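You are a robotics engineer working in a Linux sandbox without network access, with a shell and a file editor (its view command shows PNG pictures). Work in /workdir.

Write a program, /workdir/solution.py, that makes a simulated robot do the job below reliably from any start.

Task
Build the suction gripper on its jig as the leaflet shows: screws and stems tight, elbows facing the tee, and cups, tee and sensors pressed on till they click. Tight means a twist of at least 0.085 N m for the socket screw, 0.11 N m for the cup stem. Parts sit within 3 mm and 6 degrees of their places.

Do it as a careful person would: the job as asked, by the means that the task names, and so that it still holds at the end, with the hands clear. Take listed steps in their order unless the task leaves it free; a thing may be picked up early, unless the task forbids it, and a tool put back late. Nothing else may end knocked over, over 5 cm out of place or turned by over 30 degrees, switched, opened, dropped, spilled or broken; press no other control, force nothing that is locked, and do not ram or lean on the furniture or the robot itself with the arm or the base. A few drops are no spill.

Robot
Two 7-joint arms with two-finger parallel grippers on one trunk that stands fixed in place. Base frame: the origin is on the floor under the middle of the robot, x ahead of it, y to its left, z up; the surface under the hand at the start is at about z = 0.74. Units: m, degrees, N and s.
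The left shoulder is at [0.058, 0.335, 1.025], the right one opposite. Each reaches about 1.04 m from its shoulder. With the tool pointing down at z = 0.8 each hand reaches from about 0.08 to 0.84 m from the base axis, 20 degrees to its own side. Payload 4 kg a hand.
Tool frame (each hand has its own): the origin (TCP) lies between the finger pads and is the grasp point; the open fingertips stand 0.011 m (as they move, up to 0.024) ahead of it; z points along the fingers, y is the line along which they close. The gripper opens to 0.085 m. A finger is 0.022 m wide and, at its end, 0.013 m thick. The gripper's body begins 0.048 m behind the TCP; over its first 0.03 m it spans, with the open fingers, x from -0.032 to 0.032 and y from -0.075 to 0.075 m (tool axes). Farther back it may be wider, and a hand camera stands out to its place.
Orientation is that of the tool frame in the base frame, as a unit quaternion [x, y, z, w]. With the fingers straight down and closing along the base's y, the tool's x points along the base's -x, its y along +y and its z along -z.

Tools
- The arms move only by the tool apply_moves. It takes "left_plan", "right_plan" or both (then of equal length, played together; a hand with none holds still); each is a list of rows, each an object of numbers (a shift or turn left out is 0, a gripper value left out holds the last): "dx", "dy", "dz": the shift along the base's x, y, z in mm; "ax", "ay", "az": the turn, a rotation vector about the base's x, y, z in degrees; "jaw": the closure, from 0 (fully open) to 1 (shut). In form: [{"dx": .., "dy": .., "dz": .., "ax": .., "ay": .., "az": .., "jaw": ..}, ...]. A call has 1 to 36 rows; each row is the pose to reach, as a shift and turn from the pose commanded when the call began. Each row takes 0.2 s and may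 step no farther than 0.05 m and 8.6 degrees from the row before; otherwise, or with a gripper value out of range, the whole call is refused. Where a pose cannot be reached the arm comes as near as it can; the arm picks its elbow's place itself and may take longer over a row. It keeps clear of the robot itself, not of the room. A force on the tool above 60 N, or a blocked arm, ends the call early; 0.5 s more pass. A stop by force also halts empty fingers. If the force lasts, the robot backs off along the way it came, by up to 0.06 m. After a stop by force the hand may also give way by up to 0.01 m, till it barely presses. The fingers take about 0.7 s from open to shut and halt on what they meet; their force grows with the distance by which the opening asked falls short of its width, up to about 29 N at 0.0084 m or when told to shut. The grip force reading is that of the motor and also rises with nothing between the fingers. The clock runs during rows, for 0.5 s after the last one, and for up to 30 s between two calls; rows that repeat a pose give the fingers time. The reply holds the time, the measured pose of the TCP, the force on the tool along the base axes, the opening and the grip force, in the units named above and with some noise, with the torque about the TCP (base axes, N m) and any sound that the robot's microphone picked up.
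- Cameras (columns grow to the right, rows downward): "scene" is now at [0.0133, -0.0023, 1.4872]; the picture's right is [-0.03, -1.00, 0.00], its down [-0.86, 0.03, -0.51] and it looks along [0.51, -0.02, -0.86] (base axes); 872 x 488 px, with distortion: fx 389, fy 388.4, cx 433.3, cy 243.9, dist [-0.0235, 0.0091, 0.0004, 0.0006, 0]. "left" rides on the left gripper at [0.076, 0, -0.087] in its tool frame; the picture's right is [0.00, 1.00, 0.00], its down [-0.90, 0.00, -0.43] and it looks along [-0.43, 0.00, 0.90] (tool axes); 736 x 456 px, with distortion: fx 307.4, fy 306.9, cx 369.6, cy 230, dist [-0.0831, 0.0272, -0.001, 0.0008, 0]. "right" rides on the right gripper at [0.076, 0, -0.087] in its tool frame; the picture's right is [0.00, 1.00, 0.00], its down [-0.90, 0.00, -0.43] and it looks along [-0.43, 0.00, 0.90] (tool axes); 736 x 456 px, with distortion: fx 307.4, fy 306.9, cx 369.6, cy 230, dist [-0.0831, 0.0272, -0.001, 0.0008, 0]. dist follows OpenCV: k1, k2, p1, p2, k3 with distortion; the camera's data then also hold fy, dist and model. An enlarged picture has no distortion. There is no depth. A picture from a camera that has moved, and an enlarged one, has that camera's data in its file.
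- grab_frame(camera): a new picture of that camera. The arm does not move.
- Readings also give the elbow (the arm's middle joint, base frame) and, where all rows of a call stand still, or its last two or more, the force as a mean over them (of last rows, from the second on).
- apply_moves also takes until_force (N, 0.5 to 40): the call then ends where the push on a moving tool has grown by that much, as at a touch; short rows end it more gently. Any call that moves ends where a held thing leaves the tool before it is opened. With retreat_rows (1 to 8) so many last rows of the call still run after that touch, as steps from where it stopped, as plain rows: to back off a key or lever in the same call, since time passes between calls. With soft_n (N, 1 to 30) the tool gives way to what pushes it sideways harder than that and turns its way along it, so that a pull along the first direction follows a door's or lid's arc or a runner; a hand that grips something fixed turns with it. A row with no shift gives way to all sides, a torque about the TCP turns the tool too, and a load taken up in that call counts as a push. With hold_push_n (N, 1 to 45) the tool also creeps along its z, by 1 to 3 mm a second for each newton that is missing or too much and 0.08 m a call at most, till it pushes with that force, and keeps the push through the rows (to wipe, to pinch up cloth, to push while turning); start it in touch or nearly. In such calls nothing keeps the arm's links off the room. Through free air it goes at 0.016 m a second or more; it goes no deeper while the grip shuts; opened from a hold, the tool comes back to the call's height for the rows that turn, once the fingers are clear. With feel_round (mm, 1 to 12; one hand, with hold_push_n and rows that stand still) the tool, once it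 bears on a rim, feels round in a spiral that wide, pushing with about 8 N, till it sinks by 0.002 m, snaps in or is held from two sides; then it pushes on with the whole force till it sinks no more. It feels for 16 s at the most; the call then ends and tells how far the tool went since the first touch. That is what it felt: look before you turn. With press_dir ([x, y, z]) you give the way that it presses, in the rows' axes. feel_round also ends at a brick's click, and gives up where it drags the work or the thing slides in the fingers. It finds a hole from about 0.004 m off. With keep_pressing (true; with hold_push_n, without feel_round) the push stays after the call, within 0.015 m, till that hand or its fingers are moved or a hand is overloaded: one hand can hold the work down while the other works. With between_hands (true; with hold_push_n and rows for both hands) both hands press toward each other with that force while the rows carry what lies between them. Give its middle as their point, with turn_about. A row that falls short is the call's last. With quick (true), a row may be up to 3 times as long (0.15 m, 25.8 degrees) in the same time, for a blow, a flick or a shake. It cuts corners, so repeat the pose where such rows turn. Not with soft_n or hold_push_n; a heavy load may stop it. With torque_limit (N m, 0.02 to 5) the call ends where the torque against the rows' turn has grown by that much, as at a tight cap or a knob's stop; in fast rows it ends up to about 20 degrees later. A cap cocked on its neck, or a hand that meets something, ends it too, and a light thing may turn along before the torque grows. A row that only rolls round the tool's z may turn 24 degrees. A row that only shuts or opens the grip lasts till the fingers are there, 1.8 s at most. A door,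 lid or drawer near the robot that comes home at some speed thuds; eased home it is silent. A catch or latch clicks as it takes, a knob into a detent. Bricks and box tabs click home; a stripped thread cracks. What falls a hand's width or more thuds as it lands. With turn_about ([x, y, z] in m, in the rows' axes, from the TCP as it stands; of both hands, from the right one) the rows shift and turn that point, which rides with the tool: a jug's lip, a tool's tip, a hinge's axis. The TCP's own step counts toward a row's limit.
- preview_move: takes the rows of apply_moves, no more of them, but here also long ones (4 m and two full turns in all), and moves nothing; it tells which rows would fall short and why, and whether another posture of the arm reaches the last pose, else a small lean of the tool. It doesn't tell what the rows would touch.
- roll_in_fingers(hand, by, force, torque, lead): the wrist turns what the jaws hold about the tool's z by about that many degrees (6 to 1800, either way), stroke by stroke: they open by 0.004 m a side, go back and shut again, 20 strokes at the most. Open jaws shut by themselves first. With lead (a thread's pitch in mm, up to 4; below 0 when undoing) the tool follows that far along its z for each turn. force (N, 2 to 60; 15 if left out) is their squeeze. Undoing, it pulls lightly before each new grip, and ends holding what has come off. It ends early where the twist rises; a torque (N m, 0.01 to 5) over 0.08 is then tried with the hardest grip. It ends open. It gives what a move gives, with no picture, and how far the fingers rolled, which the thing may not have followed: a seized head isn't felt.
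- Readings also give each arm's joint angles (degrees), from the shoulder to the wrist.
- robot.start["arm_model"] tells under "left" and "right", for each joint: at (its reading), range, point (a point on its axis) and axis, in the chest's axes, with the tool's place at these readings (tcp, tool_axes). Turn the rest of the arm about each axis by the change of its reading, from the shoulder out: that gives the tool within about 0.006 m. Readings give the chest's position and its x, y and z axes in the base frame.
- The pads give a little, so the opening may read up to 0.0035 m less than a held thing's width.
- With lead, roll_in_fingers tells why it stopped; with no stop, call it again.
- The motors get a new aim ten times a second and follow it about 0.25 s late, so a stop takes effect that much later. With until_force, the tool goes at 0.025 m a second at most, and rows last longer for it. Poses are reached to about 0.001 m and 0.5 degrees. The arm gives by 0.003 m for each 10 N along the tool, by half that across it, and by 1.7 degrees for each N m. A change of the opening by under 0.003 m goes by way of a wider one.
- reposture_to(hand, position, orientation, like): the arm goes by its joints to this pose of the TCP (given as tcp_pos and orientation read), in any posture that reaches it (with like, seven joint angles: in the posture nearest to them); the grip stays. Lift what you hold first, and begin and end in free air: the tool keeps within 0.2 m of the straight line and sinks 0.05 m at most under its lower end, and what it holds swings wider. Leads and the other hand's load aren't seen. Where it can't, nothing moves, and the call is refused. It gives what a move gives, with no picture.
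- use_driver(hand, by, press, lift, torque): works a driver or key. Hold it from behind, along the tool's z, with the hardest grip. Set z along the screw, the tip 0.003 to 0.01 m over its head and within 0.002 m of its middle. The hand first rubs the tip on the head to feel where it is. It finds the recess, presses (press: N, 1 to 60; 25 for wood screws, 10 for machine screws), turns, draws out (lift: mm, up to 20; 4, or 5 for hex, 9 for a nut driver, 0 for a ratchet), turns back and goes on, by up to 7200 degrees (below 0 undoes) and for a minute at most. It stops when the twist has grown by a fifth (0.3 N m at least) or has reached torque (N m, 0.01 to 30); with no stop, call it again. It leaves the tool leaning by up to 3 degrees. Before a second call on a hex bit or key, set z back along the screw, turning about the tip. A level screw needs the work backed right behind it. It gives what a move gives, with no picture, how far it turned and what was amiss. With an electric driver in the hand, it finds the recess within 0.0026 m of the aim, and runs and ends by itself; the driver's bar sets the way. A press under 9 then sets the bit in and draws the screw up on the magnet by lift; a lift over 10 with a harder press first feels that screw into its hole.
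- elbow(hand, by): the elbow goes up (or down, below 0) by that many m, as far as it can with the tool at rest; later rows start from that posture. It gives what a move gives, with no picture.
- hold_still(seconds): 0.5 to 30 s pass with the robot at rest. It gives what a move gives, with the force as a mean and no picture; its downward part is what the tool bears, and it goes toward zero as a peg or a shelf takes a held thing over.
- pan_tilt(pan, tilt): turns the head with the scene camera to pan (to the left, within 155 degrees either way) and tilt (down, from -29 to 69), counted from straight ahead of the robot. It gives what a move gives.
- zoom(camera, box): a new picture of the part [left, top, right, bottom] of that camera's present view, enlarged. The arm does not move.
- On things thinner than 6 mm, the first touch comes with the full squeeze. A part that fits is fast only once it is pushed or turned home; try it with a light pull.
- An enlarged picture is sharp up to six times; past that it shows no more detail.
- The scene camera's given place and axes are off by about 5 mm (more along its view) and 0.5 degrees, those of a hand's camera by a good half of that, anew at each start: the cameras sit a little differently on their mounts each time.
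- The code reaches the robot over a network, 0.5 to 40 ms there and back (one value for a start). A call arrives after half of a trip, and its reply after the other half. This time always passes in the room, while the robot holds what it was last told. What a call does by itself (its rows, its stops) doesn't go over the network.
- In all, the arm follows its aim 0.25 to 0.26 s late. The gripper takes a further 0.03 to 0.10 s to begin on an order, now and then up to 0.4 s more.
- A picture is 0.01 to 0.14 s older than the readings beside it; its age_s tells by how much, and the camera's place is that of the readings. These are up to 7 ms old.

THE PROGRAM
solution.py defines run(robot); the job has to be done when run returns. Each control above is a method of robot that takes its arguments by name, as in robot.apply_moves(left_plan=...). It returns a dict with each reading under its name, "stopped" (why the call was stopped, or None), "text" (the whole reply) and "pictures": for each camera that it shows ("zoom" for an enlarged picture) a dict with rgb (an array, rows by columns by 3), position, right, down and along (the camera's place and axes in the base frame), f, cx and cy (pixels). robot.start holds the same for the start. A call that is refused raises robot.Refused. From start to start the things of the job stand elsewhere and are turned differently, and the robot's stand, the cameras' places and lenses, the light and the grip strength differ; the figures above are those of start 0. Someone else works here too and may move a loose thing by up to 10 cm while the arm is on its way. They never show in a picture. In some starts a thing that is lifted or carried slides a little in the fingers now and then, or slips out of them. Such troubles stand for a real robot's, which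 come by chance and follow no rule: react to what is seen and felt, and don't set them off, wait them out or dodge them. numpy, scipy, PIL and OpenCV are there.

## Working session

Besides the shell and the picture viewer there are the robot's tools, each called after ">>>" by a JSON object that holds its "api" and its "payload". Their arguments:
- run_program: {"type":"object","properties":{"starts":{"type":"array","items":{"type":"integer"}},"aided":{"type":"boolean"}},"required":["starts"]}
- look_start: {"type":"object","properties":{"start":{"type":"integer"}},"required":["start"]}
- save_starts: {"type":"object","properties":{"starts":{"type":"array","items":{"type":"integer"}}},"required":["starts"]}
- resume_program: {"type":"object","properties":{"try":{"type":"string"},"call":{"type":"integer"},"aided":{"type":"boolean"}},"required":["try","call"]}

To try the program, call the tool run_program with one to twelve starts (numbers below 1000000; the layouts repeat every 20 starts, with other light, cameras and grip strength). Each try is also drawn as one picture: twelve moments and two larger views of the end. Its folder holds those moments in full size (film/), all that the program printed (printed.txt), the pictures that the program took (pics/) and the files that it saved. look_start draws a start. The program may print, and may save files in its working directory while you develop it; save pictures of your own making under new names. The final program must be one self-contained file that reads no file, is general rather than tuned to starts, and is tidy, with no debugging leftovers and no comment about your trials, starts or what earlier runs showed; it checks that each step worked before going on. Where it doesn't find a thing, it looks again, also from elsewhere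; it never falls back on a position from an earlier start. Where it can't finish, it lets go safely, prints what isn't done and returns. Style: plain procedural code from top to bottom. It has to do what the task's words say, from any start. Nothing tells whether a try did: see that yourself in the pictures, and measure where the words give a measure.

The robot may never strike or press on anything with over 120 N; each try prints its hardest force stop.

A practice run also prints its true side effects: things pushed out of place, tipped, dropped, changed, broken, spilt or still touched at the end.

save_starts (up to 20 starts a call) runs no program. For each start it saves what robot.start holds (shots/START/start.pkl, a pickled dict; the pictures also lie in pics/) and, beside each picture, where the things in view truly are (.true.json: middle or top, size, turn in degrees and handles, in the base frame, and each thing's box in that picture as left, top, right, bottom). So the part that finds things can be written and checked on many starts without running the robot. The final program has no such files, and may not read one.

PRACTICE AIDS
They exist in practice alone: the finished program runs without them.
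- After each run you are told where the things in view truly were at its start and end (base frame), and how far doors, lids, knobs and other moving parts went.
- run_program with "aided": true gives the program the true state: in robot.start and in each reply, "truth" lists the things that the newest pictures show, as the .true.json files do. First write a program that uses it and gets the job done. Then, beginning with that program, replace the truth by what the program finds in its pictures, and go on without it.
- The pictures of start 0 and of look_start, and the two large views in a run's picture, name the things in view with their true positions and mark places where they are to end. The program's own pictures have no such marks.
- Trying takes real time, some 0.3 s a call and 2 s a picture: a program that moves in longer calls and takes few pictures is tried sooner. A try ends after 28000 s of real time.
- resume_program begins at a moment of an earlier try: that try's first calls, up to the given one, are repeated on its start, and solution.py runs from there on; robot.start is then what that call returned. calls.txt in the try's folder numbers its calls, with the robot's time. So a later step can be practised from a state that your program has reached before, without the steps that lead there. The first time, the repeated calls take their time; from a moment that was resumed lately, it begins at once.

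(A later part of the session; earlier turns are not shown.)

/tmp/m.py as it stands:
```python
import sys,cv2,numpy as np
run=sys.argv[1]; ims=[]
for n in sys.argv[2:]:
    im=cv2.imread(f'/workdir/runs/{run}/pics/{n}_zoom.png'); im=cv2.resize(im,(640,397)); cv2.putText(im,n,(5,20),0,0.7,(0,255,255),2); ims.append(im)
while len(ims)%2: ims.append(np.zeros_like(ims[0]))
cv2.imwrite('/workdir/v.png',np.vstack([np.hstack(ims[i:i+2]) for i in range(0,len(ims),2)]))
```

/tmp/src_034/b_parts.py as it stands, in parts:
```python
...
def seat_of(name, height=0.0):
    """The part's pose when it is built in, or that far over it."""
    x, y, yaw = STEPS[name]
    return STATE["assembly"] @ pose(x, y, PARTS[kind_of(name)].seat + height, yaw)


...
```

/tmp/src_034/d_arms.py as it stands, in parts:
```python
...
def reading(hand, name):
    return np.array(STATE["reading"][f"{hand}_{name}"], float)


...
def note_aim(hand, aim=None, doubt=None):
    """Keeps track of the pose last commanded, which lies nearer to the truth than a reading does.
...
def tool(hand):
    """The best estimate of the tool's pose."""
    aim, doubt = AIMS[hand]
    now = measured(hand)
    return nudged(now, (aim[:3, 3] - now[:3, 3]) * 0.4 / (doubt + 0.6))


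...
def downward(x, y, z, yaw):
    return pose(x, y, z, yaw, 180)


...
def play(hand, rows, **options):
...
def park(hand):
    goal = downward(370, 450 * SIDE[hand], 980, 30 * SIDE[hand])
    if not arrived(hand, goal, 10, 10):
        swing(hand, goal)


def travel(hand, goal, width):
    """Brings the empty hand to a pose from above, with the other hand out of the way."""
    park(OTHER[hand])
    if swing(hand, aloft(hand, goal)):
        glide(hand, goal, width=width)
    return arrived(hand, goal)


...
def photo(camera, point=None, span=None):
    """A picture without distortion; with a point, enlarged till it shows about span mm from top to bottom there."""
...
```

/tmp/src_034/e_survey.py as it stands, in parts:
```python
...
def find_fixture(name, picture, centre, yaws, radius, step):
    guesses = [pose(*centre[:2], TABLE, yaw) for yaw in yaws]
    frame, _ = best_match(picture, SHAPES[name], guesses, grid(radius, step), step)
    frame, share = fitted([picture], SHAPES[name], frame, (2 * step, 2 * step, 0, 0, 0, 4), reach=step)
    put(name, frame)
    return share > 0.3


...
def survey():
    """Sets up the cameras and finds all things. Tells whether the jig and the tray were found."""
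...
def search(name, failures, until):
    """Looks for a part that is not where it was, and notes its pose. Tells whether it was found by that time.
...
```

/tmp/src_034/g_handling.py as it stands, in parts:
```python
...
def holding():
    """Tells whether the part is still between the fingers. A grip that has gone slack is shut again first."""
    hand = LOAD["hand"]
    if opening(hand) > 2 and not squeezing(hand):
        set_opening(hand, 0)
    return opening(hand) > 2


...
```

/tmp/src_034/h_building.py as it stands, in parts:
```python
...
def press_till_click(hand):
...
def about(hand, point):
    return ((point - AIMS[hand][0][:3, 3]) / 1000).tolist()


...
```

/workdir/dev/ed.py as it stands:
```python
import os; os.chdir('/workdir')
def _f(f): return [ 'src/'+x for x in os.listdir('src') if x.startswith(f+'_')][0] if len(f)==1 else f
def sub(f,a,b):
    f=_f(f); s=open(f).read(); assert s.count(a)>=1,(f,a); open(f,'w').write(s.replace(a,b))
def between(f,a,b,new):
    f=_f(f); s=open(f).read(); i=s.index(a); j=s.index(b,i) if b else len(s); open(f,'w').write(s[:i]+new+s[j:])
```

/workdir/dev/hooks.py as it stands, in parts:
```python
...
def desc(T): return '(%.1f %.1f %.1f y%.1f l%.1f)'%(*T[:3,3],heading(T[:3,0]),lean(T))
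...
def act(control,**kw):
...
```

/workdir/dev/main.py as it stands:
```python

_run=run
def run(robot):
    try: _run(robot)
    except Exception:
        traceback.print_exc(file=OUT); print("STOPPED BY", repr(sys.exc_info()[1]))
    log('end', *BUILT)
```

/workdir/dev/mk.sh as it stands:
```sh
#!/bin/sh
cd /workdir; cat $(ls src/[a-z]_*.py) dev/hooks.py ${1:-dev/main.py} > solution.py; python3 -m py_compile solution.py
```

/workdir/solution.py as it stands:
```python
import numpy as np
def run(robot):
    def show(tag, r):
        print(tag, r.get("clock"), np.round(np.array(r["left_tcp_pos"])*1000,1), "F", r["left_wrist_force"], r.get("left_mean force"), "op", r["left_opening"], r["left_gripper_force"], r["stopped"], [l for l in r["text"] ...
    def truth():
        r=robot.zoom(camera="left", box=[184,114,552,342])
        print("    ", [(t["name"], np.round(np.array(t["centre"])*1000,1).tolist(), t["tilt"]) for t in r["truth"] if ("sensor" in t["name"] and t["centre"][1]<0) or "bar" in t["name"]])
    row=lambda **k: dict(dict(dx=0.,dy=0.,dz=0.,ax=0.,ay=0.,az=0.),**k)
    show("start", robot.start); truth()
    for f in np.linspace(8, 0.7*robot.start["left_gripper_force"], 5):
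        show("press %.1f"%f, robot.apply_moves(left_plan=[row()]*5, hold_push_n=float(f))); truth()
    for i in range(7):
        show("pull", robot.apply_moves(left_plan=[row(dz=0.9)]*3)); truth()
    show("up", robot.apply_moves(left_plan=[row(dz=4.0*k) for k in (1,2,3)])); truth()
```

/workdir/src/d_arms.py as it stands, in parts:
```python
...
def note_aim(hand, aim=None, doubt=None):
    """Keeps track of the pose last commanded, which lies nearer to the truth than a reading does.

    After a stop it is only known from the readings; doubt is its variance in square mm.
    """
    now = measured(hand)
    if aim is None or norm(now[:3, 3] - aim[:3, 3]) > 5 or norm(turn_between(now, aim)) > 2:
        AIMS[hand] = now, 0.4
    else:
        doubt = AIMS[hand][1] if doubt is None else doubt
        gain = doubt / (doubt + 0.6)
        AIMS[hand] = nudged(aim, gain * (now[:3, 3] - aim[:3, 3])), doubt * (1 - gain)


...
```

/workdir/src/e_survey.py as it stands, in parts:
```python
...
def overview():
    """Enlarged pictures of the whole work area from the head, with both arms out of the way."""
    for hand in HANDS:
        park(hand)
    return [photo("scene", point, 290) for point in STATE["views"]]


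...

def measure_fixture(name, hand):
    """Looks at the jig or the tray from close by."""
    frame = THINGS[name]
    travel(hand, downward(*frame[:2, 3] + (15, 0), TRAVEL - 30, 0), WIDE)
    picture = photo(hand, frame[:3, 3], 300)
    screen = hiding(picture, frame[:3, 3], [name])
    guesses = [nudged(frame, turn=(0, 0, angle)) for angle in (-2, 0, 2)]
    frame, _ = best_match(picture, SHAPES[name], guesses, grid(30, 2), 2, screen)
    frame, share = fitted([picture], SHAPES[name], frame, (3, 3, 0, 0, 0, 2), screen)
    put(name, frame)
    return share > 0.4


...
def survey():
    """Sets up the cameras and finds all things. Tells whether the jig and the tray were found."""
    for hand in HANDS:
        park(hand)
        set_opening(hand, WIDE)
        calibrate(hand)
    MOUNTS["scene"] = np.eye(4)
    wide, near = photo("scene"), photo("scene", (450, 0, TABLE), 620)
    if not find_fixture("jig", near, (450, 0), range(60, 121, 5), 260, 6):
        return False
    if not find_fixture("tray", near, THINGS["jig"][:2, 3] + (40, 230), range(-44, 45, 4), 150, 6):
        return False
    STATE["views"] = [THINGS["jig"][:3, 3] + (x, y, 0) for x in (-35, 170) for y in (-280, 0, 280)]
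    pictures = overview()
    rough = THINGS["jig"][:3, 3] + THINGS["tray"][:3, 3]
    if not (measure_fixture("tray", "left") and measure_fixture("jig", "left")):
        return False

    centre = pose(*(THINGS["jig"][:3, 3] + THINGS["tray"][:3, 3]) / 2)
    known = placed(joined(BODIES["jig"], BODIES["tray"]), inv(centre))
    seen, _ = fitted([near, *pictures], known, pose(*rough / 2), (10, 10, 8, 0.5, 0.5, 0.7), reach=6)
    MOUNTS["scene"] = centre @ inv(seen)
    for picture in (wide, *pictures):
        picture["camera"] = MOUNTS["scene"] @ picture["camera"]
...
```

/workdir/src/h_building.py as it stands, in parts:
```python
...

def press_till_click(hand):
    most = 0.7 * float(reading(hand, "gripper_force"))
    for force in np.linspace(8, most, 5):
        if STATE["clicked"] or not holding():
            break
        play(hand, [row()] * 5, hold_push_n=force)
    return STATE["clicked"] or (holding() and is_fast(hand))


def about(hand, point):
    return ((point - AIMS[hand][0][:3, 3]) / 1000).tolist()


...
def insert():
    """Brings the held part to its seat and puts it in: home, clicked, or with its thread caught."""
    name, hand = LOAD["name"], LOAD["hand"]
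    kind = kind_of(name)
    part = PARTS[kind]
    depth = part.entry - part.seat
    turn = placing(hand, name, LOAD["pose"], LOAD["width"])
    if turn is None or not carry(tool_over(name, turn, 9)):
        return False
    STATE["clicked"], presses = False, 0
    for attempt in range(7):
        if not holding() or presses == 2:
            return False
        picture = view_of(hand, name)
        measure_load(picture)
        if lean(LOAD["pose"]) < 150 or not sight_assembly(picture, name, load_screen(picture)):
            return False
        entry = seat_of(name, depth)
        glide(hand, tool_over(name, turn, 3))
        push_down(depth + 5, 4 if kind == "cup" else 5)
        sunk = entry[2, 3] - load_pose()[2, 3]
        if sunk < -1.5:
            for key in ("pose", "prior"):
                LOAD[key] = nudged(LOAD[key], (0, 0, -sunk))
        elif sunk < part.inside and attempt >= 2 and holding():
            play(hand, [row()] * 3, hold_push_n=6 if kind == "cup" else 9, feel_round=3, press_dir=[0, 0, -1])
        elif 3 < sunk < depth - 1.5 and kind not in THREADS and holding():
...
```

```bash
cd /workdir; cp /tmp/solution_034.py solution.py
python3 - <<'EOF'
import glob
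for d in sorted(glob.glob('/workdir/runs/034_start*')):
    L=[l.split() for l in open(d+'/calls.txt') if l[0].isdigit()]
    t=[float(l[1]) for l in L]; n=[l[3] for l in L]
    s=''
    for i in range(len(L)-135,len(L)):
        s+= ' Z ' if n[i]=='zoom' else '\n     R' if n[i]=='reposture_to' and n[i-1]!='reposture_to' else 'R' if n[i]=='reposture_to' else ' %.1f'%(t[i]-t[i-1])
    print(d[-3:], '\n'.join(l for l in s.split('\n') if l.count('Z')>1))
EOF
```

```text
100  4.5 Z  1.7 4.4 0.9 0.9 Z  2.2
     R 1.5 1.0 Z  1.2 1.7 1.2 1.6 5.4 Z  1.6 3.1 0.9 1.0 1.2
     R 1.5 1.0 Z  1.1 1.9 1.2 1.7 5.9 Z  1.6 2.7 1.6 1.3 1.0 1.5
     RR 1.3 0.9 Z  1.3 2.0 0.9 1.7 6.9 1.3 Z  1.6 2.8 1.0 0.9 2.5
     R 1.3 1.0 Z  1.3 1.9 1.2 1.7 7.1 Z  1.9 2.6 1.7 1.5 1.6 1.7 1.0 1.9
     R 1.4 0.9 Z  1.2 2.0 0.9 1.7 4.9 Z  1.6 2.4 2.1 1.5 1.6 1.7 1.0 1.1
101  0.9 Z  1.1 1.9 1.1 1.7 6.4 Z  1.5 4.4 0.9 0.9 Z  2.1
     R 1.5 1.0 Z  1.2 1.9 1.2 1.6 4.6 Z  1.4 2.8 0.9 0.9 1.2
     R 1.5 1.0 Z  1.2 1.9 1.1 1.7 5.6 Z  1.4 2.1 1.3 0.9 Z  1.2 1.8 1.3 0.9 Z  1.5 2.6 1.3 1.4 0.9 1.2
     RR 1.4 0.9 Z  1.3 1.9 1.1 1.8 7.2 1.6 Z  1.7 2.8 1.3 1.3 0.9 2.3
     R 1.8 0.9 Z  1.3 1.9 0.9 1.6 6.9 Z  1.7 2.6 1.7 1.5 1.5 1.8 0.9 1.8
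     R 1.3 0.9 Z  1.2 2.0 0.9 1.6 4.7 Z  1.6 2.5 1.5 1.5 1.5 1.8 0.9 1.2
102  Z  1.6 6.6 0.9 0.9 Z  2.7
     R 1.5 0.9 Z  1.2 1.9 1.1 1.6 4.2 Z  1.6 4.3 0.9 0.9 Z  2.4
     R 1.5 0.9 Z  1.3 1.9 1.1 1.6 5.6 Z  1.7 4.3 1.0 0.9 Z  2.3
     RR 1.5 0.9 Z  1.2 1.9 1.3 1.8 4.6 Z  1.7 3.0 0.9 1.0 1.2
     R 1.5 0.9 Z  1.2 2.0 1.1 1.6 4.5 Z  1.5 2.6 1.5 0.9 0.9 1.2
     R 1.3 0.9 Z  1.3 1.9 0.9 1.7 7.3 Z  1.5 2.8 1.0 0.9 2.6
     R 1.4 0.9 Z  1.2 1.9 1.1 1.7 7.0 Z  1.7 2.5 1.7 1.6 1.5 1.7 1.0 1.8
     R 1.3 0.9 Z  1.2 2.0 1.1 1.6 5.0 Z  1.7 2.5 1.6 1.5 1.5 1.7 1.0 1.1
103      R 1.5 0.9 Z  1.2 1.9 1.1 1.6 5.6 Z  1.4 4.4 0.9 0.9 Z  2.2
     R 1.5 0.9 Z  1.2 1.9 1.2 1.6 5.2 Z  1.6 2.9 1.5 1.4 0.9 1.8
     R 1.6 1.0 Z  1.2 2.0 0.9 1.7 7.3 Z  1.4 3.1 1.0 0.9 1.2
     RR 1.3 0.9 Z  1.5 1.9 1.3 1.7 6.8 1.3 Z  1.7 2.6 0.9 1.0 2.1
     R 1.3 1.0 Z  1.2 1.9 1.2 1.6 0.8 6.6 Z  1.7 2.6 1.5 1.5 1.5 1.8 0.9 1.6
     R 1.3 0.9 Z  1.2 1.9 1.0 1.6 5.3 Z  1.5 2.3 1.3 1.0 Z  2.0 2.3 1.7 1.5 1.6 1.8 0.9 1.2
104  Z  1.6 6.6 1.3 1.0 Z  2.0
     R 1.5 0.9 Z  1.1 1.9 1.2 1.5 4.1 Z  1.5 4.6 0.9 0.9 Z  1.9
     R 1.6 0.9 Z  1.2 1.9 1.1 1.7 4.4 Z  1.6 4.3 1.0 0.9 Z  2.5
     R 1.5 0.9 Z  1.2 2.0 1.1 1.8 4.6 Z  1.7 2.8 1.0 0.9 2.0
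     R 1.6 0.9 Z  1.2 2.0 1.1 1.7 6.1 Z  1.7 2.1 1.6 1.3 0.9 1.4
     RR 1.3 1.0 Z  1.4 2.0 1.1 1.7 6.9 1.4 Z  1.6 2.8 1.0 0.9 2.3
     R 1.3 1.0 Z  1.2 1.9 1.2 1.6 6.7 Z  1.8 2.4 1.5 1.5 1.8 1.0 2.0
     R 1.4 0.9 Z  1.2 2.0 0.9 1.7 4.8 Z  1.6 2.4 1.7 1.5 1.6 1.8 0.9 1.1
105  0.9 1.7 4.4 Z  1.3 4.4 0.9 1.0 Z  1.7
     RR 1.5 0.9 Z  1.2 2.0 0.9 1.6 5.8 Z  1.6 4.4 0.9 0.9 Z  2.7
     R 1.5 1.0 Z  1.1 2.0 1.1 1.8 4.8 Z  1.6 2.9 1.0 0.9 1.5
     R 1.5 1.0 Z  1.3 1.9 1.0 1.8 5.7 Z  2.6 2.2 1.3 1.6 1.3 1.1 1.5
     RR 1.3 1.0 Z  1.3 2.0 0.9 1.7 6.8 1.4 Z  1.7 2.9 0.9 1.0 2.0
     R 1.3 0.9 Z  1.2 2.0 1.1 1.7 6.5 Z  1.9 2.7 1.5 1.5 1.6 1.8 0.9 2.0
     R 1.4 0.9 Z  1.3 1.9 1.1 1.7 4.4 Z  1.6 2.3 1.6 1.5 1.8 0.9 1.2
106  1.6 4.7 Z  1.6 4.3 0.9 1.0 Z  2.5
     RR 1.5 1.0 Z  1.2 1.9 1.1 1.8 5.3 Z  1.4 2.8 0.9 0.9 1.4
     R 1.5 1.0 Z  1.1 1.9 1.2 1.8 7.2 Z  1.8 2.1 1.6 1.5 1.3 1.0 1.4
     RR 1.3 1.0 Z  1.3 2.0 1.1 1.7 6.6 1.7 Z  2.2 1.4 1.3 0.9 Z  1.6 2.6 1.0 0.9 2.2
     R 1.3 1.0 Z  1.2 1.9 1.2 1.7 7.0 Z  1.6 2.6 1.6 1.5 1.5 1.8 0.9 1.8
     R 1.3 0.9 Z  1.1 2.0 1.1 1.7 5.1 Z  1.7 2.3 2.0 1.5 1.6 1.7 1.0 1.1
107      R 1.5 1.0 Z  1.2 1.9 1.1 1.7 4.9 Z  1.6 3.1 1.0 0.9 1.2
     R 1.5 1.1 Z  1.2 2.0 1.1 1.7 5.1 Z  1.4 3.0 1.1 0.9 1.2
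     RR 1.4 0.9 Z  1.3 2.0 1.1 1.7 7.1 1.5 Z  1.8 2.7 1.6 0.9 1.0 2.3
     R 1.4 0.9 Z  1.2 1.9 0.9 1.7 6.4 Z  1.6 2.4 1.5 1.5 1.6 1.5 1.5 1.1 1.1 1.2 1.1 1.1 1.1 1.1 2.1 1.0 Z  1.7 2.9 0.9 1.0 1.8
     R 1.4 0.9 Z  1.2 1.9 1.1 1.7 4.9 Z  1.5 2.5 1.5 1.6 1.5 1.7 1.0 1.1
108      R 1.4 0.9 Z  1.2 2.0 1.1 1.6 7.0 3.3 Z  2.0 1.3 1.3 1.0 Z  1.4 1.7 1.3 0.9 Z  1.7 1.6 17.2 1.5 1.5 1.6 1.5 1.5 1.1 1.1 1.1 1.1 1.2 1.1 1.1 1.5 0.9 Z  1.6 2.1 16.9 1.5 1.5 1.5 1.5 1.5 1.2 1.1 1.1 1.1 1.1 1.1 1.1 1.4 0.9 7.8 4.0 1.0 1.1 1.5
109      R 1.3 0.9 Z  1.2 2.0 1.1 1.7 6.9 Z  1.7 2.7 1.8 1.5 1.5 1.8 0.9 1.8
     R 1.3 0.9 Z  1.1 2.0 1.1 1.7 4.6 Z  7.0 2.2 0.9 1.2 1.5
110      R 1.5 0.9 Z  1.2 2.0 0.9 1.7 4.1 Z  1.5 2.8 1.5 1.3 0.9 1.4
     R 1.5 0.9 Z  1.2 2.0 0.9 1.7 5.9 Z  1.5 2.5 1.7 1.4 0.9 1.4
     RR 1.3 0.9 Z  1.4 1.9 1.1 1.7 6.9 2.0 Z  1.7 2.0 1.3 0.9 Z  1.6 1.6 1.3 0.9 Z  1.7 1.5 5.6 0.9 0.9 2.2
     R 1.3 0.9 Z  1.3 1.9 1.1 1.7 6.9 Z  1.7 2.6 1.7 1.5 1.5 1.8 0.9 1.7
     R 1.3 0.9 Z  1.1 1.9 1.1 1.7 4.8 Z  1.6 2.3 1.7 1.5 1.5 1.7 0.9 1.2
111  Z  1.4 4.3 1.0 0.9 Z  2.4
     R 1.5 1.0 Z  1.2 1.9 1.0 1.7 4.2 Z  1.3 3.0 0.9 0.9 1.2
     R 1.6 1.0 Z  1.1 1.9 1.2 1.6 6.7 Z  1.5 2.9 1.0 0.9 1.3
     RR 1.3 0.9 Z  1.2 1.9 1.2 1.6 7.7 1.7 Z  1.9 2.7 1.0 0.9 2.5
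     R 1.3 1.0 Z  1.3 1.9 1.1 1.7 6.6 Z  1.8 2.6 1.4 1.5 1.6 1.8 0.9 2.1
     R 1.3 1.0 Z  1.2 2.0 0.9 1.7 5.1 Z  1.7 2.5 1.5 1.5 1.4 0.9 1.2
```

```bash
cd /workdir; for s in 100 101 102 103 104 105 106 108 109 110 111; do ls runs/034_start$s/pics/*.png | tail -4 | xargs -n1 basename | tr '\n' ' '; echo $s; done
```

```text
536_zoom.png 540_zoom.png 544_zoom.png 555_zoom.png 100
550_zoom.png 554_zoom.png 558_zoom.png 572_zoom.png 101
506_zoom.png 517_zoom.png 521_zoom.png 525_zoom.png 102
583_zoom.png 587_zoom.png 591_zoom.png 602_zoom.png 103
549_zoom.png 561_zoom.png 565_zoom.png 569_zoom.png 104
597_zoom.png 601_zoom.png 605_zoom.png 617_zoom.png 105
599_zoom.png 603_zoom.png 614_zoom.png 625_zoom.png 106
964_zoom.png 991_zoom.png 995_zoom.png 999_zoom.png 108
594_zoom.png 606_zoom.png 610_zoom.png 614_zoom.png 109
496_zoom.png 500_zoom.png 504_zoom.png 515_zoom.png 110
566_zoom.png 577_zoom.png 588_zoom.png 600_zoom.png 111
```

```bash
cd /workdir; python3 - <<'EOF'
import glob,re,collections
for d in sorted(glob.glob('runs/03[01]_start*')):
    try: T=open(d+'/out.txt').read().splitlines()
    except: continue
    cur=None; out=[]
    for l in T:
        m=re.search(r'> build_in #\d+ (\w+ ?\d?)',l)
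        if m: cur=m.group(1); out.append('\n   '+cur+':') if cur.startswith('sensor') else None
        if cur and cur.startswith('sensor') and '! #' in l:
            F=re.search(r'F \[(.*?)\]',l).group(1).split(', '); z=re.search(r'\((\S+) (\S+) (\S+)',l).group(3); h=re.search(r"'hold_push_n': ([\d.]+)",l)
            out.append(' %s/%s@%s%s'%(h.group(1) if h else '-',F[2],z[1:],'*' if 'snap' in l else ''))
    print(d[5:],''.join(out))
EOF
```

```text
030_start52 
   sensor 1: -/1.7@84.9 8.0/8.2@83.3 11.2/8.7@79.5*
   sensor 2: -/1.4@85.3 -/1.3@82.7 8.0/6.8@82.0 11.0/10.8@78.9*
030_start53 
   sensor 1: -/0.4@85.3 8.0/5.1@82.7 11.7/8.4@78.4*
   sensor 2: -/0.5@84.4 8.0/7.3@81.4 11.8/9.1@77.3*
030_start54 
   sensor 1: -/1.7@84.2 8.0/7.0@81.7 10.7/7.0@79.0*
   sensor 2: -/0.7@85.5 8.0/6.3@84.2 10.7/6.8@81.2 13.3/13.3@79.0*
030_start55 
   sensor 1: -/0.6@87.0 8.0/7.1@83.6 11.5/6.8@80.1*
   sensor 2: -/0.0@83.2 8.0/8.2@80.8 11.6/11.0@76.4*
030_start56 
   sensor 1: -/2.2@85.1 8.0/5.8@82.5 12.5/9.3@78.2*
   sensor 2: -/0.7@84.7 8.0/8.0@82.5 12.4/11.9@79.1*
030_start57 
   sensor 1: -/1.2@84.5 8.0/8.3@80.9 11.9/10.4@78.4*
   sensor 2: -/2.0@85.5 8.0/5.6@82.2 11.9/7.6@78.5*
030_start58 
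   sensor 1: -/0.2@84.9 8.0/7.8@81.2 11.2/7.1@78.6*
   sensor 2: -/2.0@98.2 8.0/6.8@96.0 11.3/9.4@95.8 14.6/13.3@94.5 18.0/16.5@93.4 21.3/15.6@88.4 -/1.1@91.7 8.0/5.0@90.6 11.2/10.6@90.1 14.5/16.0@89.2 17.8/17.8@87.6 21.0/18.1@87.1 -/2.1@86.7 -/0.9@84.6 8.0/8.0@82.2 11.3/9.3@79.7*
030_start59 
   sensor 1: -/1.6@85.2 8.0/7.7@83.2 10.6/7.9@80.1*
   sensor 2: -/1.9@85.3 -/2.8@83.1 8.0/7.4@82.8 10.7/7.4@78.8*
030_start60 
   sensor 1: -/1.7@83.2 8.0/7.4@82.0 11.1/8.6@77.7*
   sensor 2: -/0.4@89.9 -/1.9@87.8 8.0/7.9@87.1 11.1/9.9@83.2*
030_start61 
   sensor 1: -/1.3@84.8 8.0/7.2@82.8 11.2/8.1@78.5*
   sensor 2: -/1.5@85.3 8.0/8.1@83.3 11.2/8.1@80.1*
030_start62 
030_start63 
   sensor 1: -/1.2@83.4 8.0/8.3@81.5 13.0/9.3@77.3*
   sensor 2: -/0.9@84.6 8.0/7.4@81.5 13.0/13.4@78.4*
031_start64 
   sensor 1: -/0.6@85.8 8.0/6.3@85.0 11.9/11.2@84.2 15.9/15.8@83.3 19.8/19.4@82.8 23.7/21.5@82.5 -/1.0@82.6 8.0/7.3@81.6 11.9/8.1@77.1*
   sensor 2: -/0.9@84.4 8.0/6.6@81.5 12.0/11.0@78.7*
031_start65 
   sensor 1: -/2.8@85.3 8.0/7.4@82.7 10.0/8.6@79.9 12.1/10.9@78.9*
   sensor 2: -/1.0@85.2 8.0/8.1@82.1 10.0/8.7@81.7 12.1/11.5@79.6*
031_start66 
031_start67 
   sensor 1: -/1.9@84.5 8.0/8.3@82.7 12.9/10.6@77.7*
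   sensor 2: -/1.7@85.6 8.0/6.9@81.5 13.1/12.0@79.5*
031_start68 
   sensor 1: -/0.6@93.3 8.0/7.1@92.1 10.6/7.6@86.7*
   sensor 2: -/1.5@84.7 8.0/8.2@82.5 10.5/7.6@78.5*
031_start69 
031_start70 
   sensor 1: -/1.1@82.9 8.0/7.1@81.9 11.7/9.6@77.8*
   sensor 2: -/0.3@85.2 -/1.8@83.1 8.0/6.8@81.3 11.8/9.2@78.0*
031_start71 
   sensor 1: -/0.8@85.9 8.0/7.1@83.3 13.1/9.8@78.4*
   sensor 2: -/1.8@84.6 8.0/7.2@82.7 13.0/10.7@78.7*
031_start72 
   sensor 1: -/1.5@83.8 8.0/7.4@81.4 10.8/7.2@77.6*
   sensor 2: -/1.3@84.1 8.0/8.0@81.1 10.9/7.7@77.7*
031_start73 
   sensor 1: -/1.8@84.9 8.0/6.7@82.2 13.2/11.2@77.5*
   sensor 2: -/1.2@85.2 -/1.5@83.3 8.0/6.4@81.8 13.1/12.6@79.5*
031_start74 
   sensor 1: -/1.8@95.0 8.0/6.3@93.9 12.0/9.5@87.2*
   sensor 2: -/1.4@85.2 -/1.6@83.1 8.0/6.3@83.1 11.9/11.2@78.7*
031_start75 
   sensor 1: -/1.5@84.3 8.0/8.5@81.1 11.9/10.6@77.3*
   sensor 2: -/1.0@85.1 8.0/7.7@81.7 11.9/9.6@78.4*
```

```bash
cd /workdir; python3 - <<'EOF'
d='/workdir/runs/034_start108'
L=[l.split() for l in open(d+'/calls.txt') if l[0].isdigit()]
t=[float(l[1]) for l in L]; n=[l[3] for l in L]
s=''
for i in range(330,len(L)):
    s+= ' Z ' if n[i]=='zoom' else '\n %s %d R'%(L[i][0],t[i]) if n[i]=='reposture_to' and n[i-1]!='reposture_to' else 'R' if n[i]=='reposture_to' else ' %.1f'%(t[i]-t[i-1])
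print(s)
EOF
ls runs/034_start108/pics/*.png | xargs -n1 basename | sed 's/_zoom.png//' | tr '\n' ' '
```

```text
 0.7 0.7 0.9 0.7 0.7 0.7 0.7 0.7 0.8 0.7 0.7 0.7 0.7 0.8 1.4 1.7 1.1 2.7 0.9 2.1 1.3 3.0 1.3 1.9 1.1 0.9 0.8 0.7 0.7 0.7 0.7 0.7 0.8 0.7 0.7 0.7 0.7 0.7 0.8 0.7 0.7 0.7 0.7 0.8 0.9 1.7 0.9 1.0 0.7 0.7 0.7 0.7 0.8 0.7 0.7 0.7 0.7 0.7 0.7 0.8 0.7 0.7 0.9 2.1 0.9 0.9 0.8 0.7 0.7 0.7 0.7 0.8 0.7 0.7 0.7 0.7 0.7 0.8 0.7 0.7 0.7 0.7 0.7 0.7 0.8 0.7 0.9 1.9 0.9 0.9 0.7 0.7 0.7 0.7 0.9 0.7 0.7 0.7 0.7 0.7 0.7 0.8 0.7 0.7 0.7 0.7 0.7 0.7 1.0 1.7 0.9 0.9 0.7 0.7 0.7 0.7 0.7 0.8 0.7 0.7 0.7 0.7 0.7 0.7 0.8 0.7 0.7 1.1 2.1 1.0 0.8 0.7 0.7 0.7 0.8 0.7 0.8 0.7 0.7 0.7 0.7 0.7 1.0 0.7 0.7 0.8 0.7 0.7 0.7 0.7 0.8 0.7 1.9 2.0 0.9 0.9 0.7 0.7 0.7 0.7 0.7 0.7 0.8 0.7 0.7 0.7 0.7 0.7 0.7 0.8 0.7 0.7 0.7 0.9 1.7 1.0 2.3 0.9 2.1 0.9 0.9 0.8 0.7 0.7 0.7 0.7 1.1 0.7 0.7 0.8 0.7 0.7 0.7 0.7 0.7 0.7 0.8 0.7 0.7 0.7 0.9 1.9 1.0 0.9 0.7 0.7 0.7 0.7 0.8 0.7 0.7 0.7 0.7 0.7 0.7 0.8 0.7 0.7 0.7 0.7 0.7 1.0 1.7 0.9 0.9 0.7 0.7 0.8 0.7 0.7 0.7 0.7 0.7 0.9 0.8 0.7 0.8 0.7 0.7 0.9 2.2 0.9 0.8 0.7 1.0 0.9 1.4
 578 690 R 1.3 0.9 Z  1.2 1.9 1.1 1.6 4.3 Z  1.6 3.0 8.1 1.1 1.1 1.1 1.1 0.9 0.9 1.0 5.1 4.9 4.9 4.9 5.2 4.9 5.4 4.9 5.4 4.9 5.3 4.9 0.7 0.9 2.6 0.9 1.7 1.2 0.9 1.8 0.7 0.7 0.7 0.8 0.7 0.9 0.9 2.0
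 626 810 R 1.3 0.9 Z  1.4 1.9 0.9 1.6 4.8 Z  1.5 2.6 8.1 1.1 1.2 1.1 1.1 0.9 0.9 0.9 5.4 5.0 5.5 4.9 5.5 5.0 0.7 0.9 2.4 0.9 2.4 1.5 0.9 1.3 0.7 0.7 0.7 0.8 0.9 0.9 1.3
 667 897 R 1.3 0.9 Z  1.2 1.9 1.1 1.7 3.7 Z  1.4 1.7 1.4 0.9 Z  1.7 2.2 8.1 1.1 1.1 1.1 1.1 1.1 1.1 1.0 1.7 0.9 5.1 4.9 5.2 4.7 5.6 5.1 0.7 0.9 2.4 0.9 2.3 1.6 0.9 1.3 0.8 0.7 0.9 0.9 1.7
 713 986 R 1.5 1.0 Z  1.2 1.9 1.6 1.7 4.7 Z  1.6 6.5 0.9 1.0 Z  2.2
 729 1018 R 1.6 0.9 Z  1.3 1.9 1.2 1.1 0.9 1.7
 739 1035 RR 0.9 Z  1.5
 744 1043 R 0.9 Z  0.9
 748 1050 R 0.9 Z  16.0
 752 1073 R 1.5 0.9 Z  1.2 1.7 1.5 1.5 5.2 Z  1.6 4.1 2.0 1.3 0.9 Z  2.7
 769 1105 R 1.6 0.9 Z  1.1 2.0 0.9 1.6 3.7 Z  1.6 4.3 0.9 1.0 Z  2.2
 785 1130 R 1.6 0.9 Z  1.2 1.9 0.9 1.6 6.0 Z  1.7 4.3 1.2 1.1 Z  1.9
 801 1157 R 1.6 0.9 Z  1.1 1.9 1.1 1.7 4.4 Z  1.7 2.5 1.5 1.0 0.9 1.5
 817 1180 R 1.5 1.0 Z  1.2 1.9 1.1 1.8 5.8 Z  1.5 2.7 1.5 1.4 0.9 1.3
 833 1212 RR 1.3 0.9 Z  1.3 1.9 1.4 1.7 7.3 2.1 Z  2.0 2.8 0.9 0.9 2.3
 850 1259 R 1.3 1.0 Z  1.2 1.9 1.0 1.6 7.0 Z  1.6 2.4 1.8 1.5 1.5 1.7 1.0 1.9
 868 1291 R 1.4 0.9 Z  1.2 2.0 1.1 1.6 7.0 3.3 Z  2.0 1.3 1.3 1.0 Z  1.4 1.7 1.3 0.9 Z  1.7 1.6 17.2 1.5 1.5 1.6 1.5 1.5 1.1 1.1 1.1 1.1 1.2 1.1 1.1 1.5 0.9 Z  1.6 2.1 16.9 1.5 1.5 1.5 1.5 1.5 1.2 1.1 1.1 1.1 1.1 1.1 1.1 1.4 0.9 7.8 4.0 1.0 1.1 1.5
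 929 1425 RR 1.4 Z  1.6
 934 1431 R 0.9 Z  1.0
 938 1439 R 0.9 Z  15.7
 942 1461 R 1.0 Z  0.9
 946 1468 R 1.0 Z  12.0
 950 1482 R 1.5 0.9 Z  1.3 1.9 1.1 1.6 3.6
 959 1499 R 1.7 2.3 1.1 0.9 1.5 1.0
 966 1511 R 5.7 Z  1.7 2.4 1.7 1.5 1.5 1.8 0.9 1.1
 977 1533 R 1.4 Z  2.0
 981 1538 R 0.9 Z  1.8
 985 1546 RR 0.9 3.1 0.9 0.9 1.2 0.9
 993 1567 RR 0.9 Z  1.7
 998 1576 R 1.0 Z  1.8
 1002 1584 R
000_left.png 000_right.png 000_scene.png 005 006 010 011 012 013 014 015 016 017 018 019 023 028 037 045 051 059 066 072 078 085 091 097 1003 1007 1012 1028 1039 1043 104 1056 1060 110 115 122 128 135 626 632 677 683 720 726 731 768 774 779 784 795 799 803 808 815 821 826 832 837 842 849 854 859 865 875 881 893 900 909 915 928 935 940 945 964 991 995 999 
```

View /workdir/runs/034_start108/film.png

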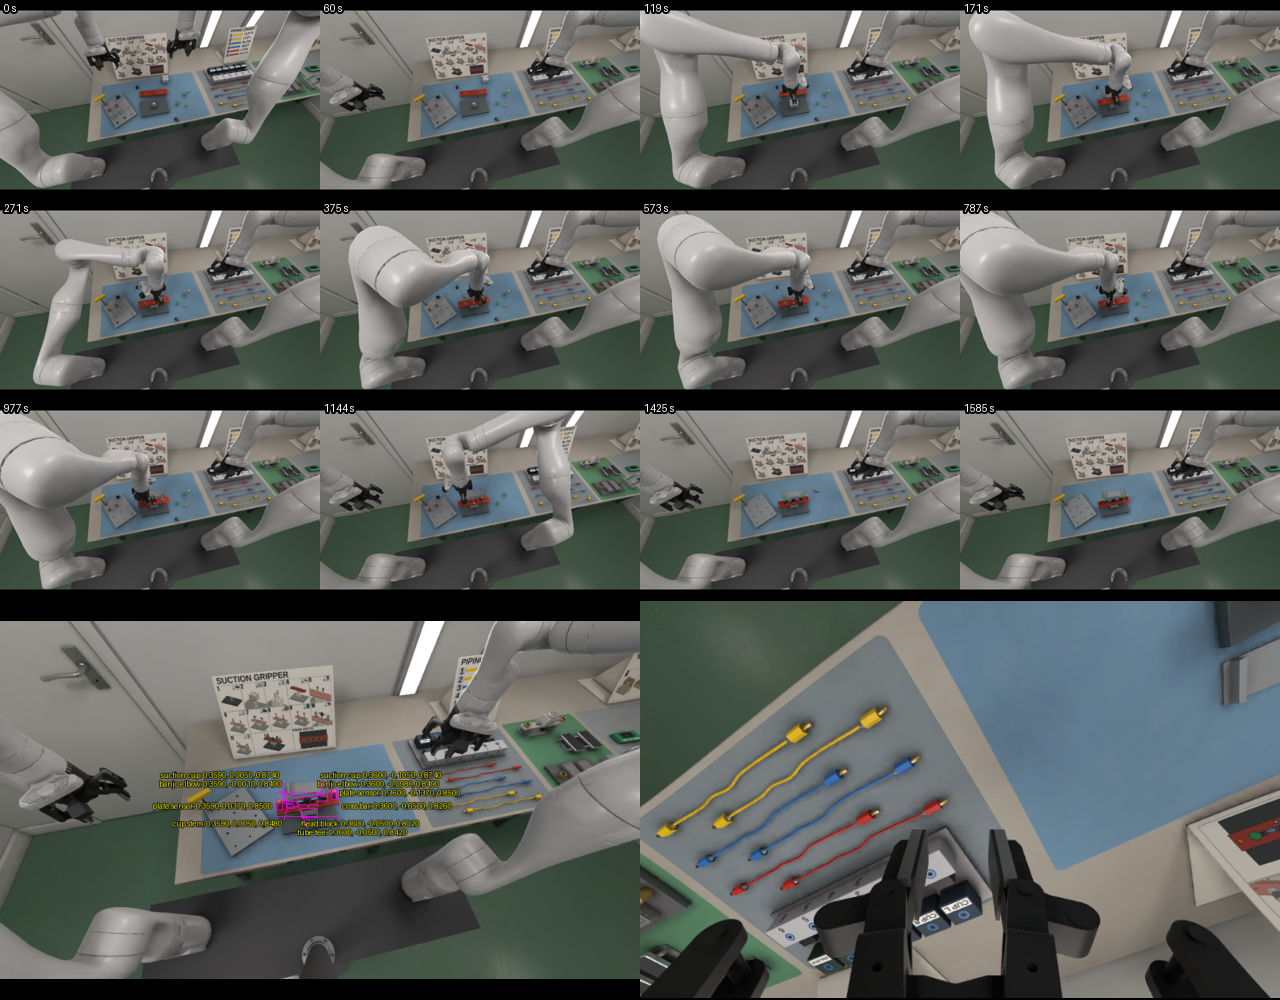

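```bash
cd /workdir; python3 - <<'EOF'
import glob
for d in sorted(glob.glob('/workdir/runs/031_start7[0-3]')):
    L=[l.split() for l in open(d+'/calls.txt') if l[0].isdigit()]
    t=[float(l[1]) for l in L]; n=[l[3] for l in L]
    s=''
    for i in range(len(L)-75,len(L)):
        s+= ' Z ' if n[i]=='zoom' else '\n     R' if n[i]=='reposture_to' and n[i-1]!='reposture_to' else 'R' if n[i]=='reposture_to' else ' %.1f'%(t[i]-t[i-1])
    print(d[-3:], '\n'.join(l for l in s.split('\n') if l.count('Z')>1))
EOF
python3 /tmp/m.py 034_start108 915 928 935 940 945 964
```

```text
t70      R 1.3 1.0 Z  1.3 1.9 1.4 1.6 6.9 Z  1.8 2.6 1.3 1.6 1.5 1.8 0.9 2.0
     R 1.3 0.9 Z  1.3 2.1 1.1 1.7 4.7 Z  1.9 2.4 1.9 1.5 1.5 1.8 0.9 1.2
t71      RR 1.4 0.9 Z  1.4 1.9 0.9 1.8 8.1 1.4 Z  1.8 3.0 0.9 0.9 2.2
     R 1.3 1.0 Z  1.2 2.0 1.1 1.7 8.1 2.9 Z  1.6 2.6 1.5 1.5 1.8 0.9 2.0
     R 1.3 1.0 Z  1.2 1.9 1.2 1.6 4.3 Z  1.6 2.4 1.6 1.5 1.5 1.8 0.9 1.1
t72      RR 1.3 1.0 Z  1.2 2.0 0.9 1.8 7.4 Z  1.7 2.9 1.7 1.0 0.9 1.9
     R 1.4 0.9 Z  1.1 1.9 1.0 1.6 6.6 Z  1.7 2.5 1.7 1.5 1.6 1.8 0.9 1.9
     R 1.3 1.0 Z  1.2 2.0 1.1 1.7 4.8 Z  1.7 2.5 1.7 1.5 1.6 1.8 0.9 1.2
t73  Z  1.5 2.0 1.1 1.7 7.0 Z  1.6 2.7 1.3 1.4 1.0 2.0
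     R 1.3 1.0 Z  1.3 1.9 1.1 1.7 7.1 Z  1.6 2.4 1.7 1.6 1.5 1.8 1.0 1.9
     R 1.3 1.0 Z  1.2 2.1 1.2 1.6 4.4 Z  1.5 2.4 2.0 1.5 1.6 1.8 0.9 1.2
```

View /workdir/v.png

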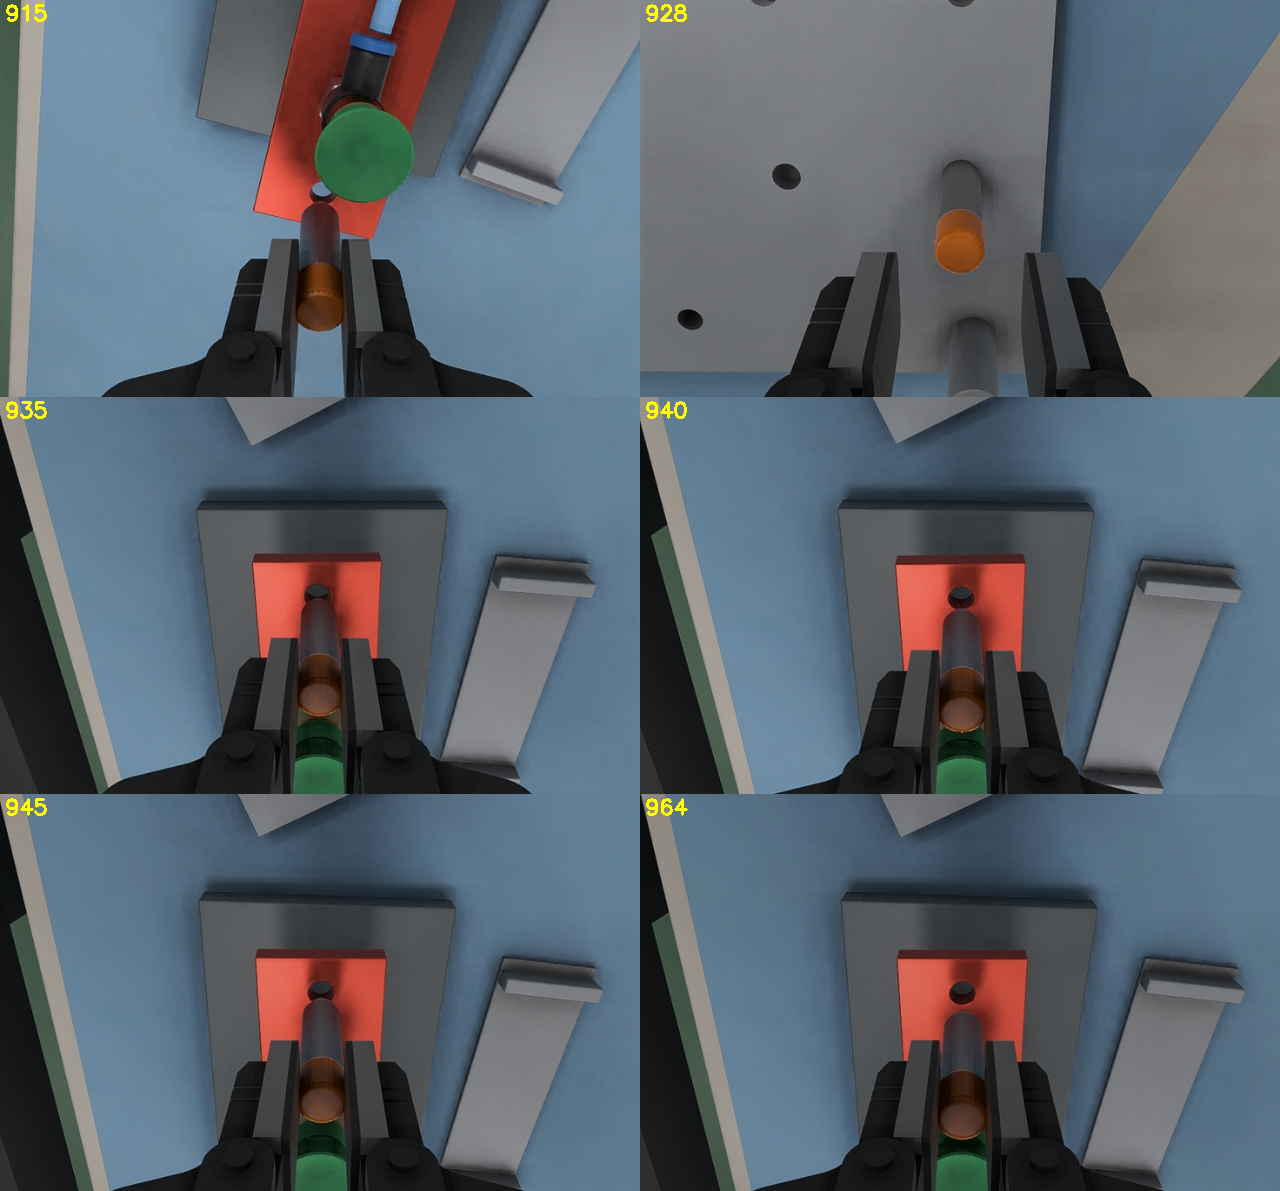

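```bash
cd /workdir; python3 - <<'EOF'
import glob,re,collections
C=collections.Counter()
for d in sorted(glob.glob('runs/0[23]*_start*')):
    try: T=open(d+'/out.txt').read().splitlines()
    except: continue
    cur=None; heard=False
    for i,l in enumerate(T):
        m=re.search(r'> build_in #\d+ (\w+ ?\d?)',l)
        if m: cur=m.group(1)
        if '> insert' in l: heard=False
        if 'heard' in l:
            s=re.search(r'heard: ([a-z ,]+)',l).group(1).strip().split(' force')[0]; C[(cur or '').split(' ')[0],s[:25]]+=1
            heard|='snap' in l
        if '< press_till_click' in l and (not heard or 'False' in l): print(d[5:],cur,heard,l.strip(), '| prev:',T[i-1].strip()[:60])
for k,v in sorted(C.items()): print(k,v)
EOF
```

```text
022_start13 cup 2 False 846.0   < press_till_click right = False | prev: 846.0    < is_fast right = False
022_start13 cup 2 False 895.5   < press_till_click right = False | prev: 895.5    < is_fast right = False
022_start13 cup 2 False 917.7   < press_till_click right = False | prev: 917.7    < is_fast right = False
022_start13 cup 2 False 942.7   < press_till_click right = False | prev: 942.7    < is_fast right = False
022_start13 cup 2 False 964.2   < press_till_click right = False | prev: 964.2    < is_fast right = False
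022_start13 cup 2 False 1064.0   < press_till_click right = False | prev: 1064.0    < is_fast right = False
022_start4 tee False 958.8   < press_till_click left = False | prev: 958.8    < is_fast left = False
022_start4 tee False 979.9   < press_till_click left = False | prev: 979.9    < is_fast left = False
022_start4 tee False 1002.8   < press_till_click left = False | prev: 1002.8    < is_fast left = False
022_start4 tee False 1025.8   < press_till_click left = False | prev: 1025.8    < is_fast left = False
022_start4 tee False 1048.9   < press_till_click left = False | prev: 1048.9    < is_fast left = False
022_start4 tee False 1071.8   < press_till_click left = False | prev: 1071.8    < is_fast left = False
022_start4 tee False 1095.0   < press_till_click left = False | prev: 1095.0    < is_fast left = False
022_start8 cup 1 False 1025.3   < press_till_click right = False | prev: 1025.3    < is_fast right = False
022_start8 cup 1 False 1047.6   < press_till_click right = False | prev: 1047.6    < is_fast right = False
022_start8 cup 1 False 1071.7   < press_till_click right = False | prev: 1071.7    < is_fast right = False
022_start8 cup 1 False 1094.6   < press_till_click right = False | prev: 1094.6    < is_fast right = False
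022_start8 cup 1 False 1116.7   < press_till_click right = False | prev: 1116.7    < is_fast right = False
022_start8 cup 1 False 1138.7   < press_till_click right = False | prev: 1138.7    < is_fast right = False
022_start8 cup 1 False 1161.7   < press_till_click right = False | prev: 1161.7    < is_fast right = False
025_start29 sensor 1 False 1638.5   < press_till_click right = False | prev: 1638.5    < is_fast right = False
025_start33 sensor 2 False 1996.3   < press_till_click left = False | prev: 1996.3    < is_fast left = False
025_start33 sensor 2 False 2020.9   < press_till_click left = False | prev: 2020.9    < is_fast left = False
030_start58 sensor 2 False 1223.7   < press_till_click left = False | prev: 1223.7    < is_fast left = False
030_start58 sensor 2 False 1246.7   < press_till_click left = False | prev: 1246.7    < is_fast left = False
031_start64 sensor 1 False 875.8   < press_till_click left = False | prev: 875.8    < is_fast left = False
('bar', 'thud') 1
('bar', 'thud, thud') 1
('cup', 'snap') 45
('cup', 'snap stopped in row') 49
('cup', 'thud') 6
('dowel', 'thud stopped in row') 1
('elbow', 'thud') 5
('screw', 'thud stopped in row') 1
('sensor', 'snap') 92
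('sensor', 'snap stopped in row') 1
('sensor', 'thud') 5
('spacer', 'thud') 7
('spacer', 'thud stopped in row') 1
('stem', 'thud') 3
('tee', 'snap') 2
('tee', 'snap stopped in row') 45
('tee', 'thud') 1
```

```bash
cd /workdir; cat > /tmp/e2.py <<'EOF'
exec(open('/workdir/dev/ed.py').read())
between('h','def press_till_click(hand):','def about(','''def press_till_click(hand):
    """Presses harder and harder and then eases off, which lets a jammed part slip home. Tells whether it clicked."""
    most = 0.7 * float(reading(hand, "gripper_force"))
    for force in (*np.linspace(8, most, 5), 12, 4):
        if STATE["clicked"] or not holding():
            break
        play(hand, [row()] * 5, hold_push_n=force)
    return STATE["clicked"]


''')
sub('h','''    STATE["clicked"], presses = False, 0
''','''    presses = 0
''')
sub('h','''        entry = seat_of(name, depth)
''','''        entry, STATE["clicked"] = seat_of(name, depth), False
''')
sub('d','which lies nearer to the truth than a reading does.','which is more exact than a reading.')
sub('e','''def measure_fixture(name, hand):''','''def find_jig_and_tray(picture):
    return (find_fixture("jig", picture, (450, 0), range(60, 121, 5), 260, 6)
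            and find_fixture("tray", picture, THINGS["jig"][:2, 3] + (40, 230), range(-44, 45, 4), 150, 6))


def view_from_above(hand):
    """A picture of the whole bench from a hand's camera."""
    travel(hand, downward(420, 80 * SIDE[hand], 1080, 0), WIDE)
    return photo(hand)


def measure_fixture(name, hand):''')
between('e','''    if not find_fixture("jig", near''','''    STATE["views"]''','''    if not (find_jig_and_tray(near) or any(find_jig_and_tray(view_from_above(hand)) for hand in HANDS)):
        return False
''')
sub('e','''    if not (measure_fixture("tray", "left") and measure_fixture("jig", "left")):''','''    if not all(any(measure_fixture(name, hand) for hand in HANDS) for name in ("tray", "jig")):''')
EOF
python3 /tmp/e2.py; python3 dev/unused.py; awk 'length>120' src/*.py
cat > dev/main_p36.py <<'EOF'

def run(robot):
    STATE["robot"] = robot
    act("hold_still", seconds=0.5)
    for hand in HANDS:
        note_aim(hand)
    survey()
    print("survey", desc(THINGS["jig"]), desc(THINGS["tray"]))
    for hand in HANDS:
        print(hand, find_jig_and_tray(view_from_above(hand)), desc(THINGS["jig"]), desc(THINGS["tray"]), desc(tool(hand)))
    for name in ("tray","jig"):
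        print(name, measure_fixture(name,"right"), desc(THINGS[name]))
    for hand in HANDS: park(hand)
EOF
dev/mk.sh dev/main_p36.py
```

```text
unused ['run'] dups []
turned unused  undefined {'step'} shadows 
glide unused  undefined {'step', 'width'} shadows 
swing unused {None} undefined  shadows 
```

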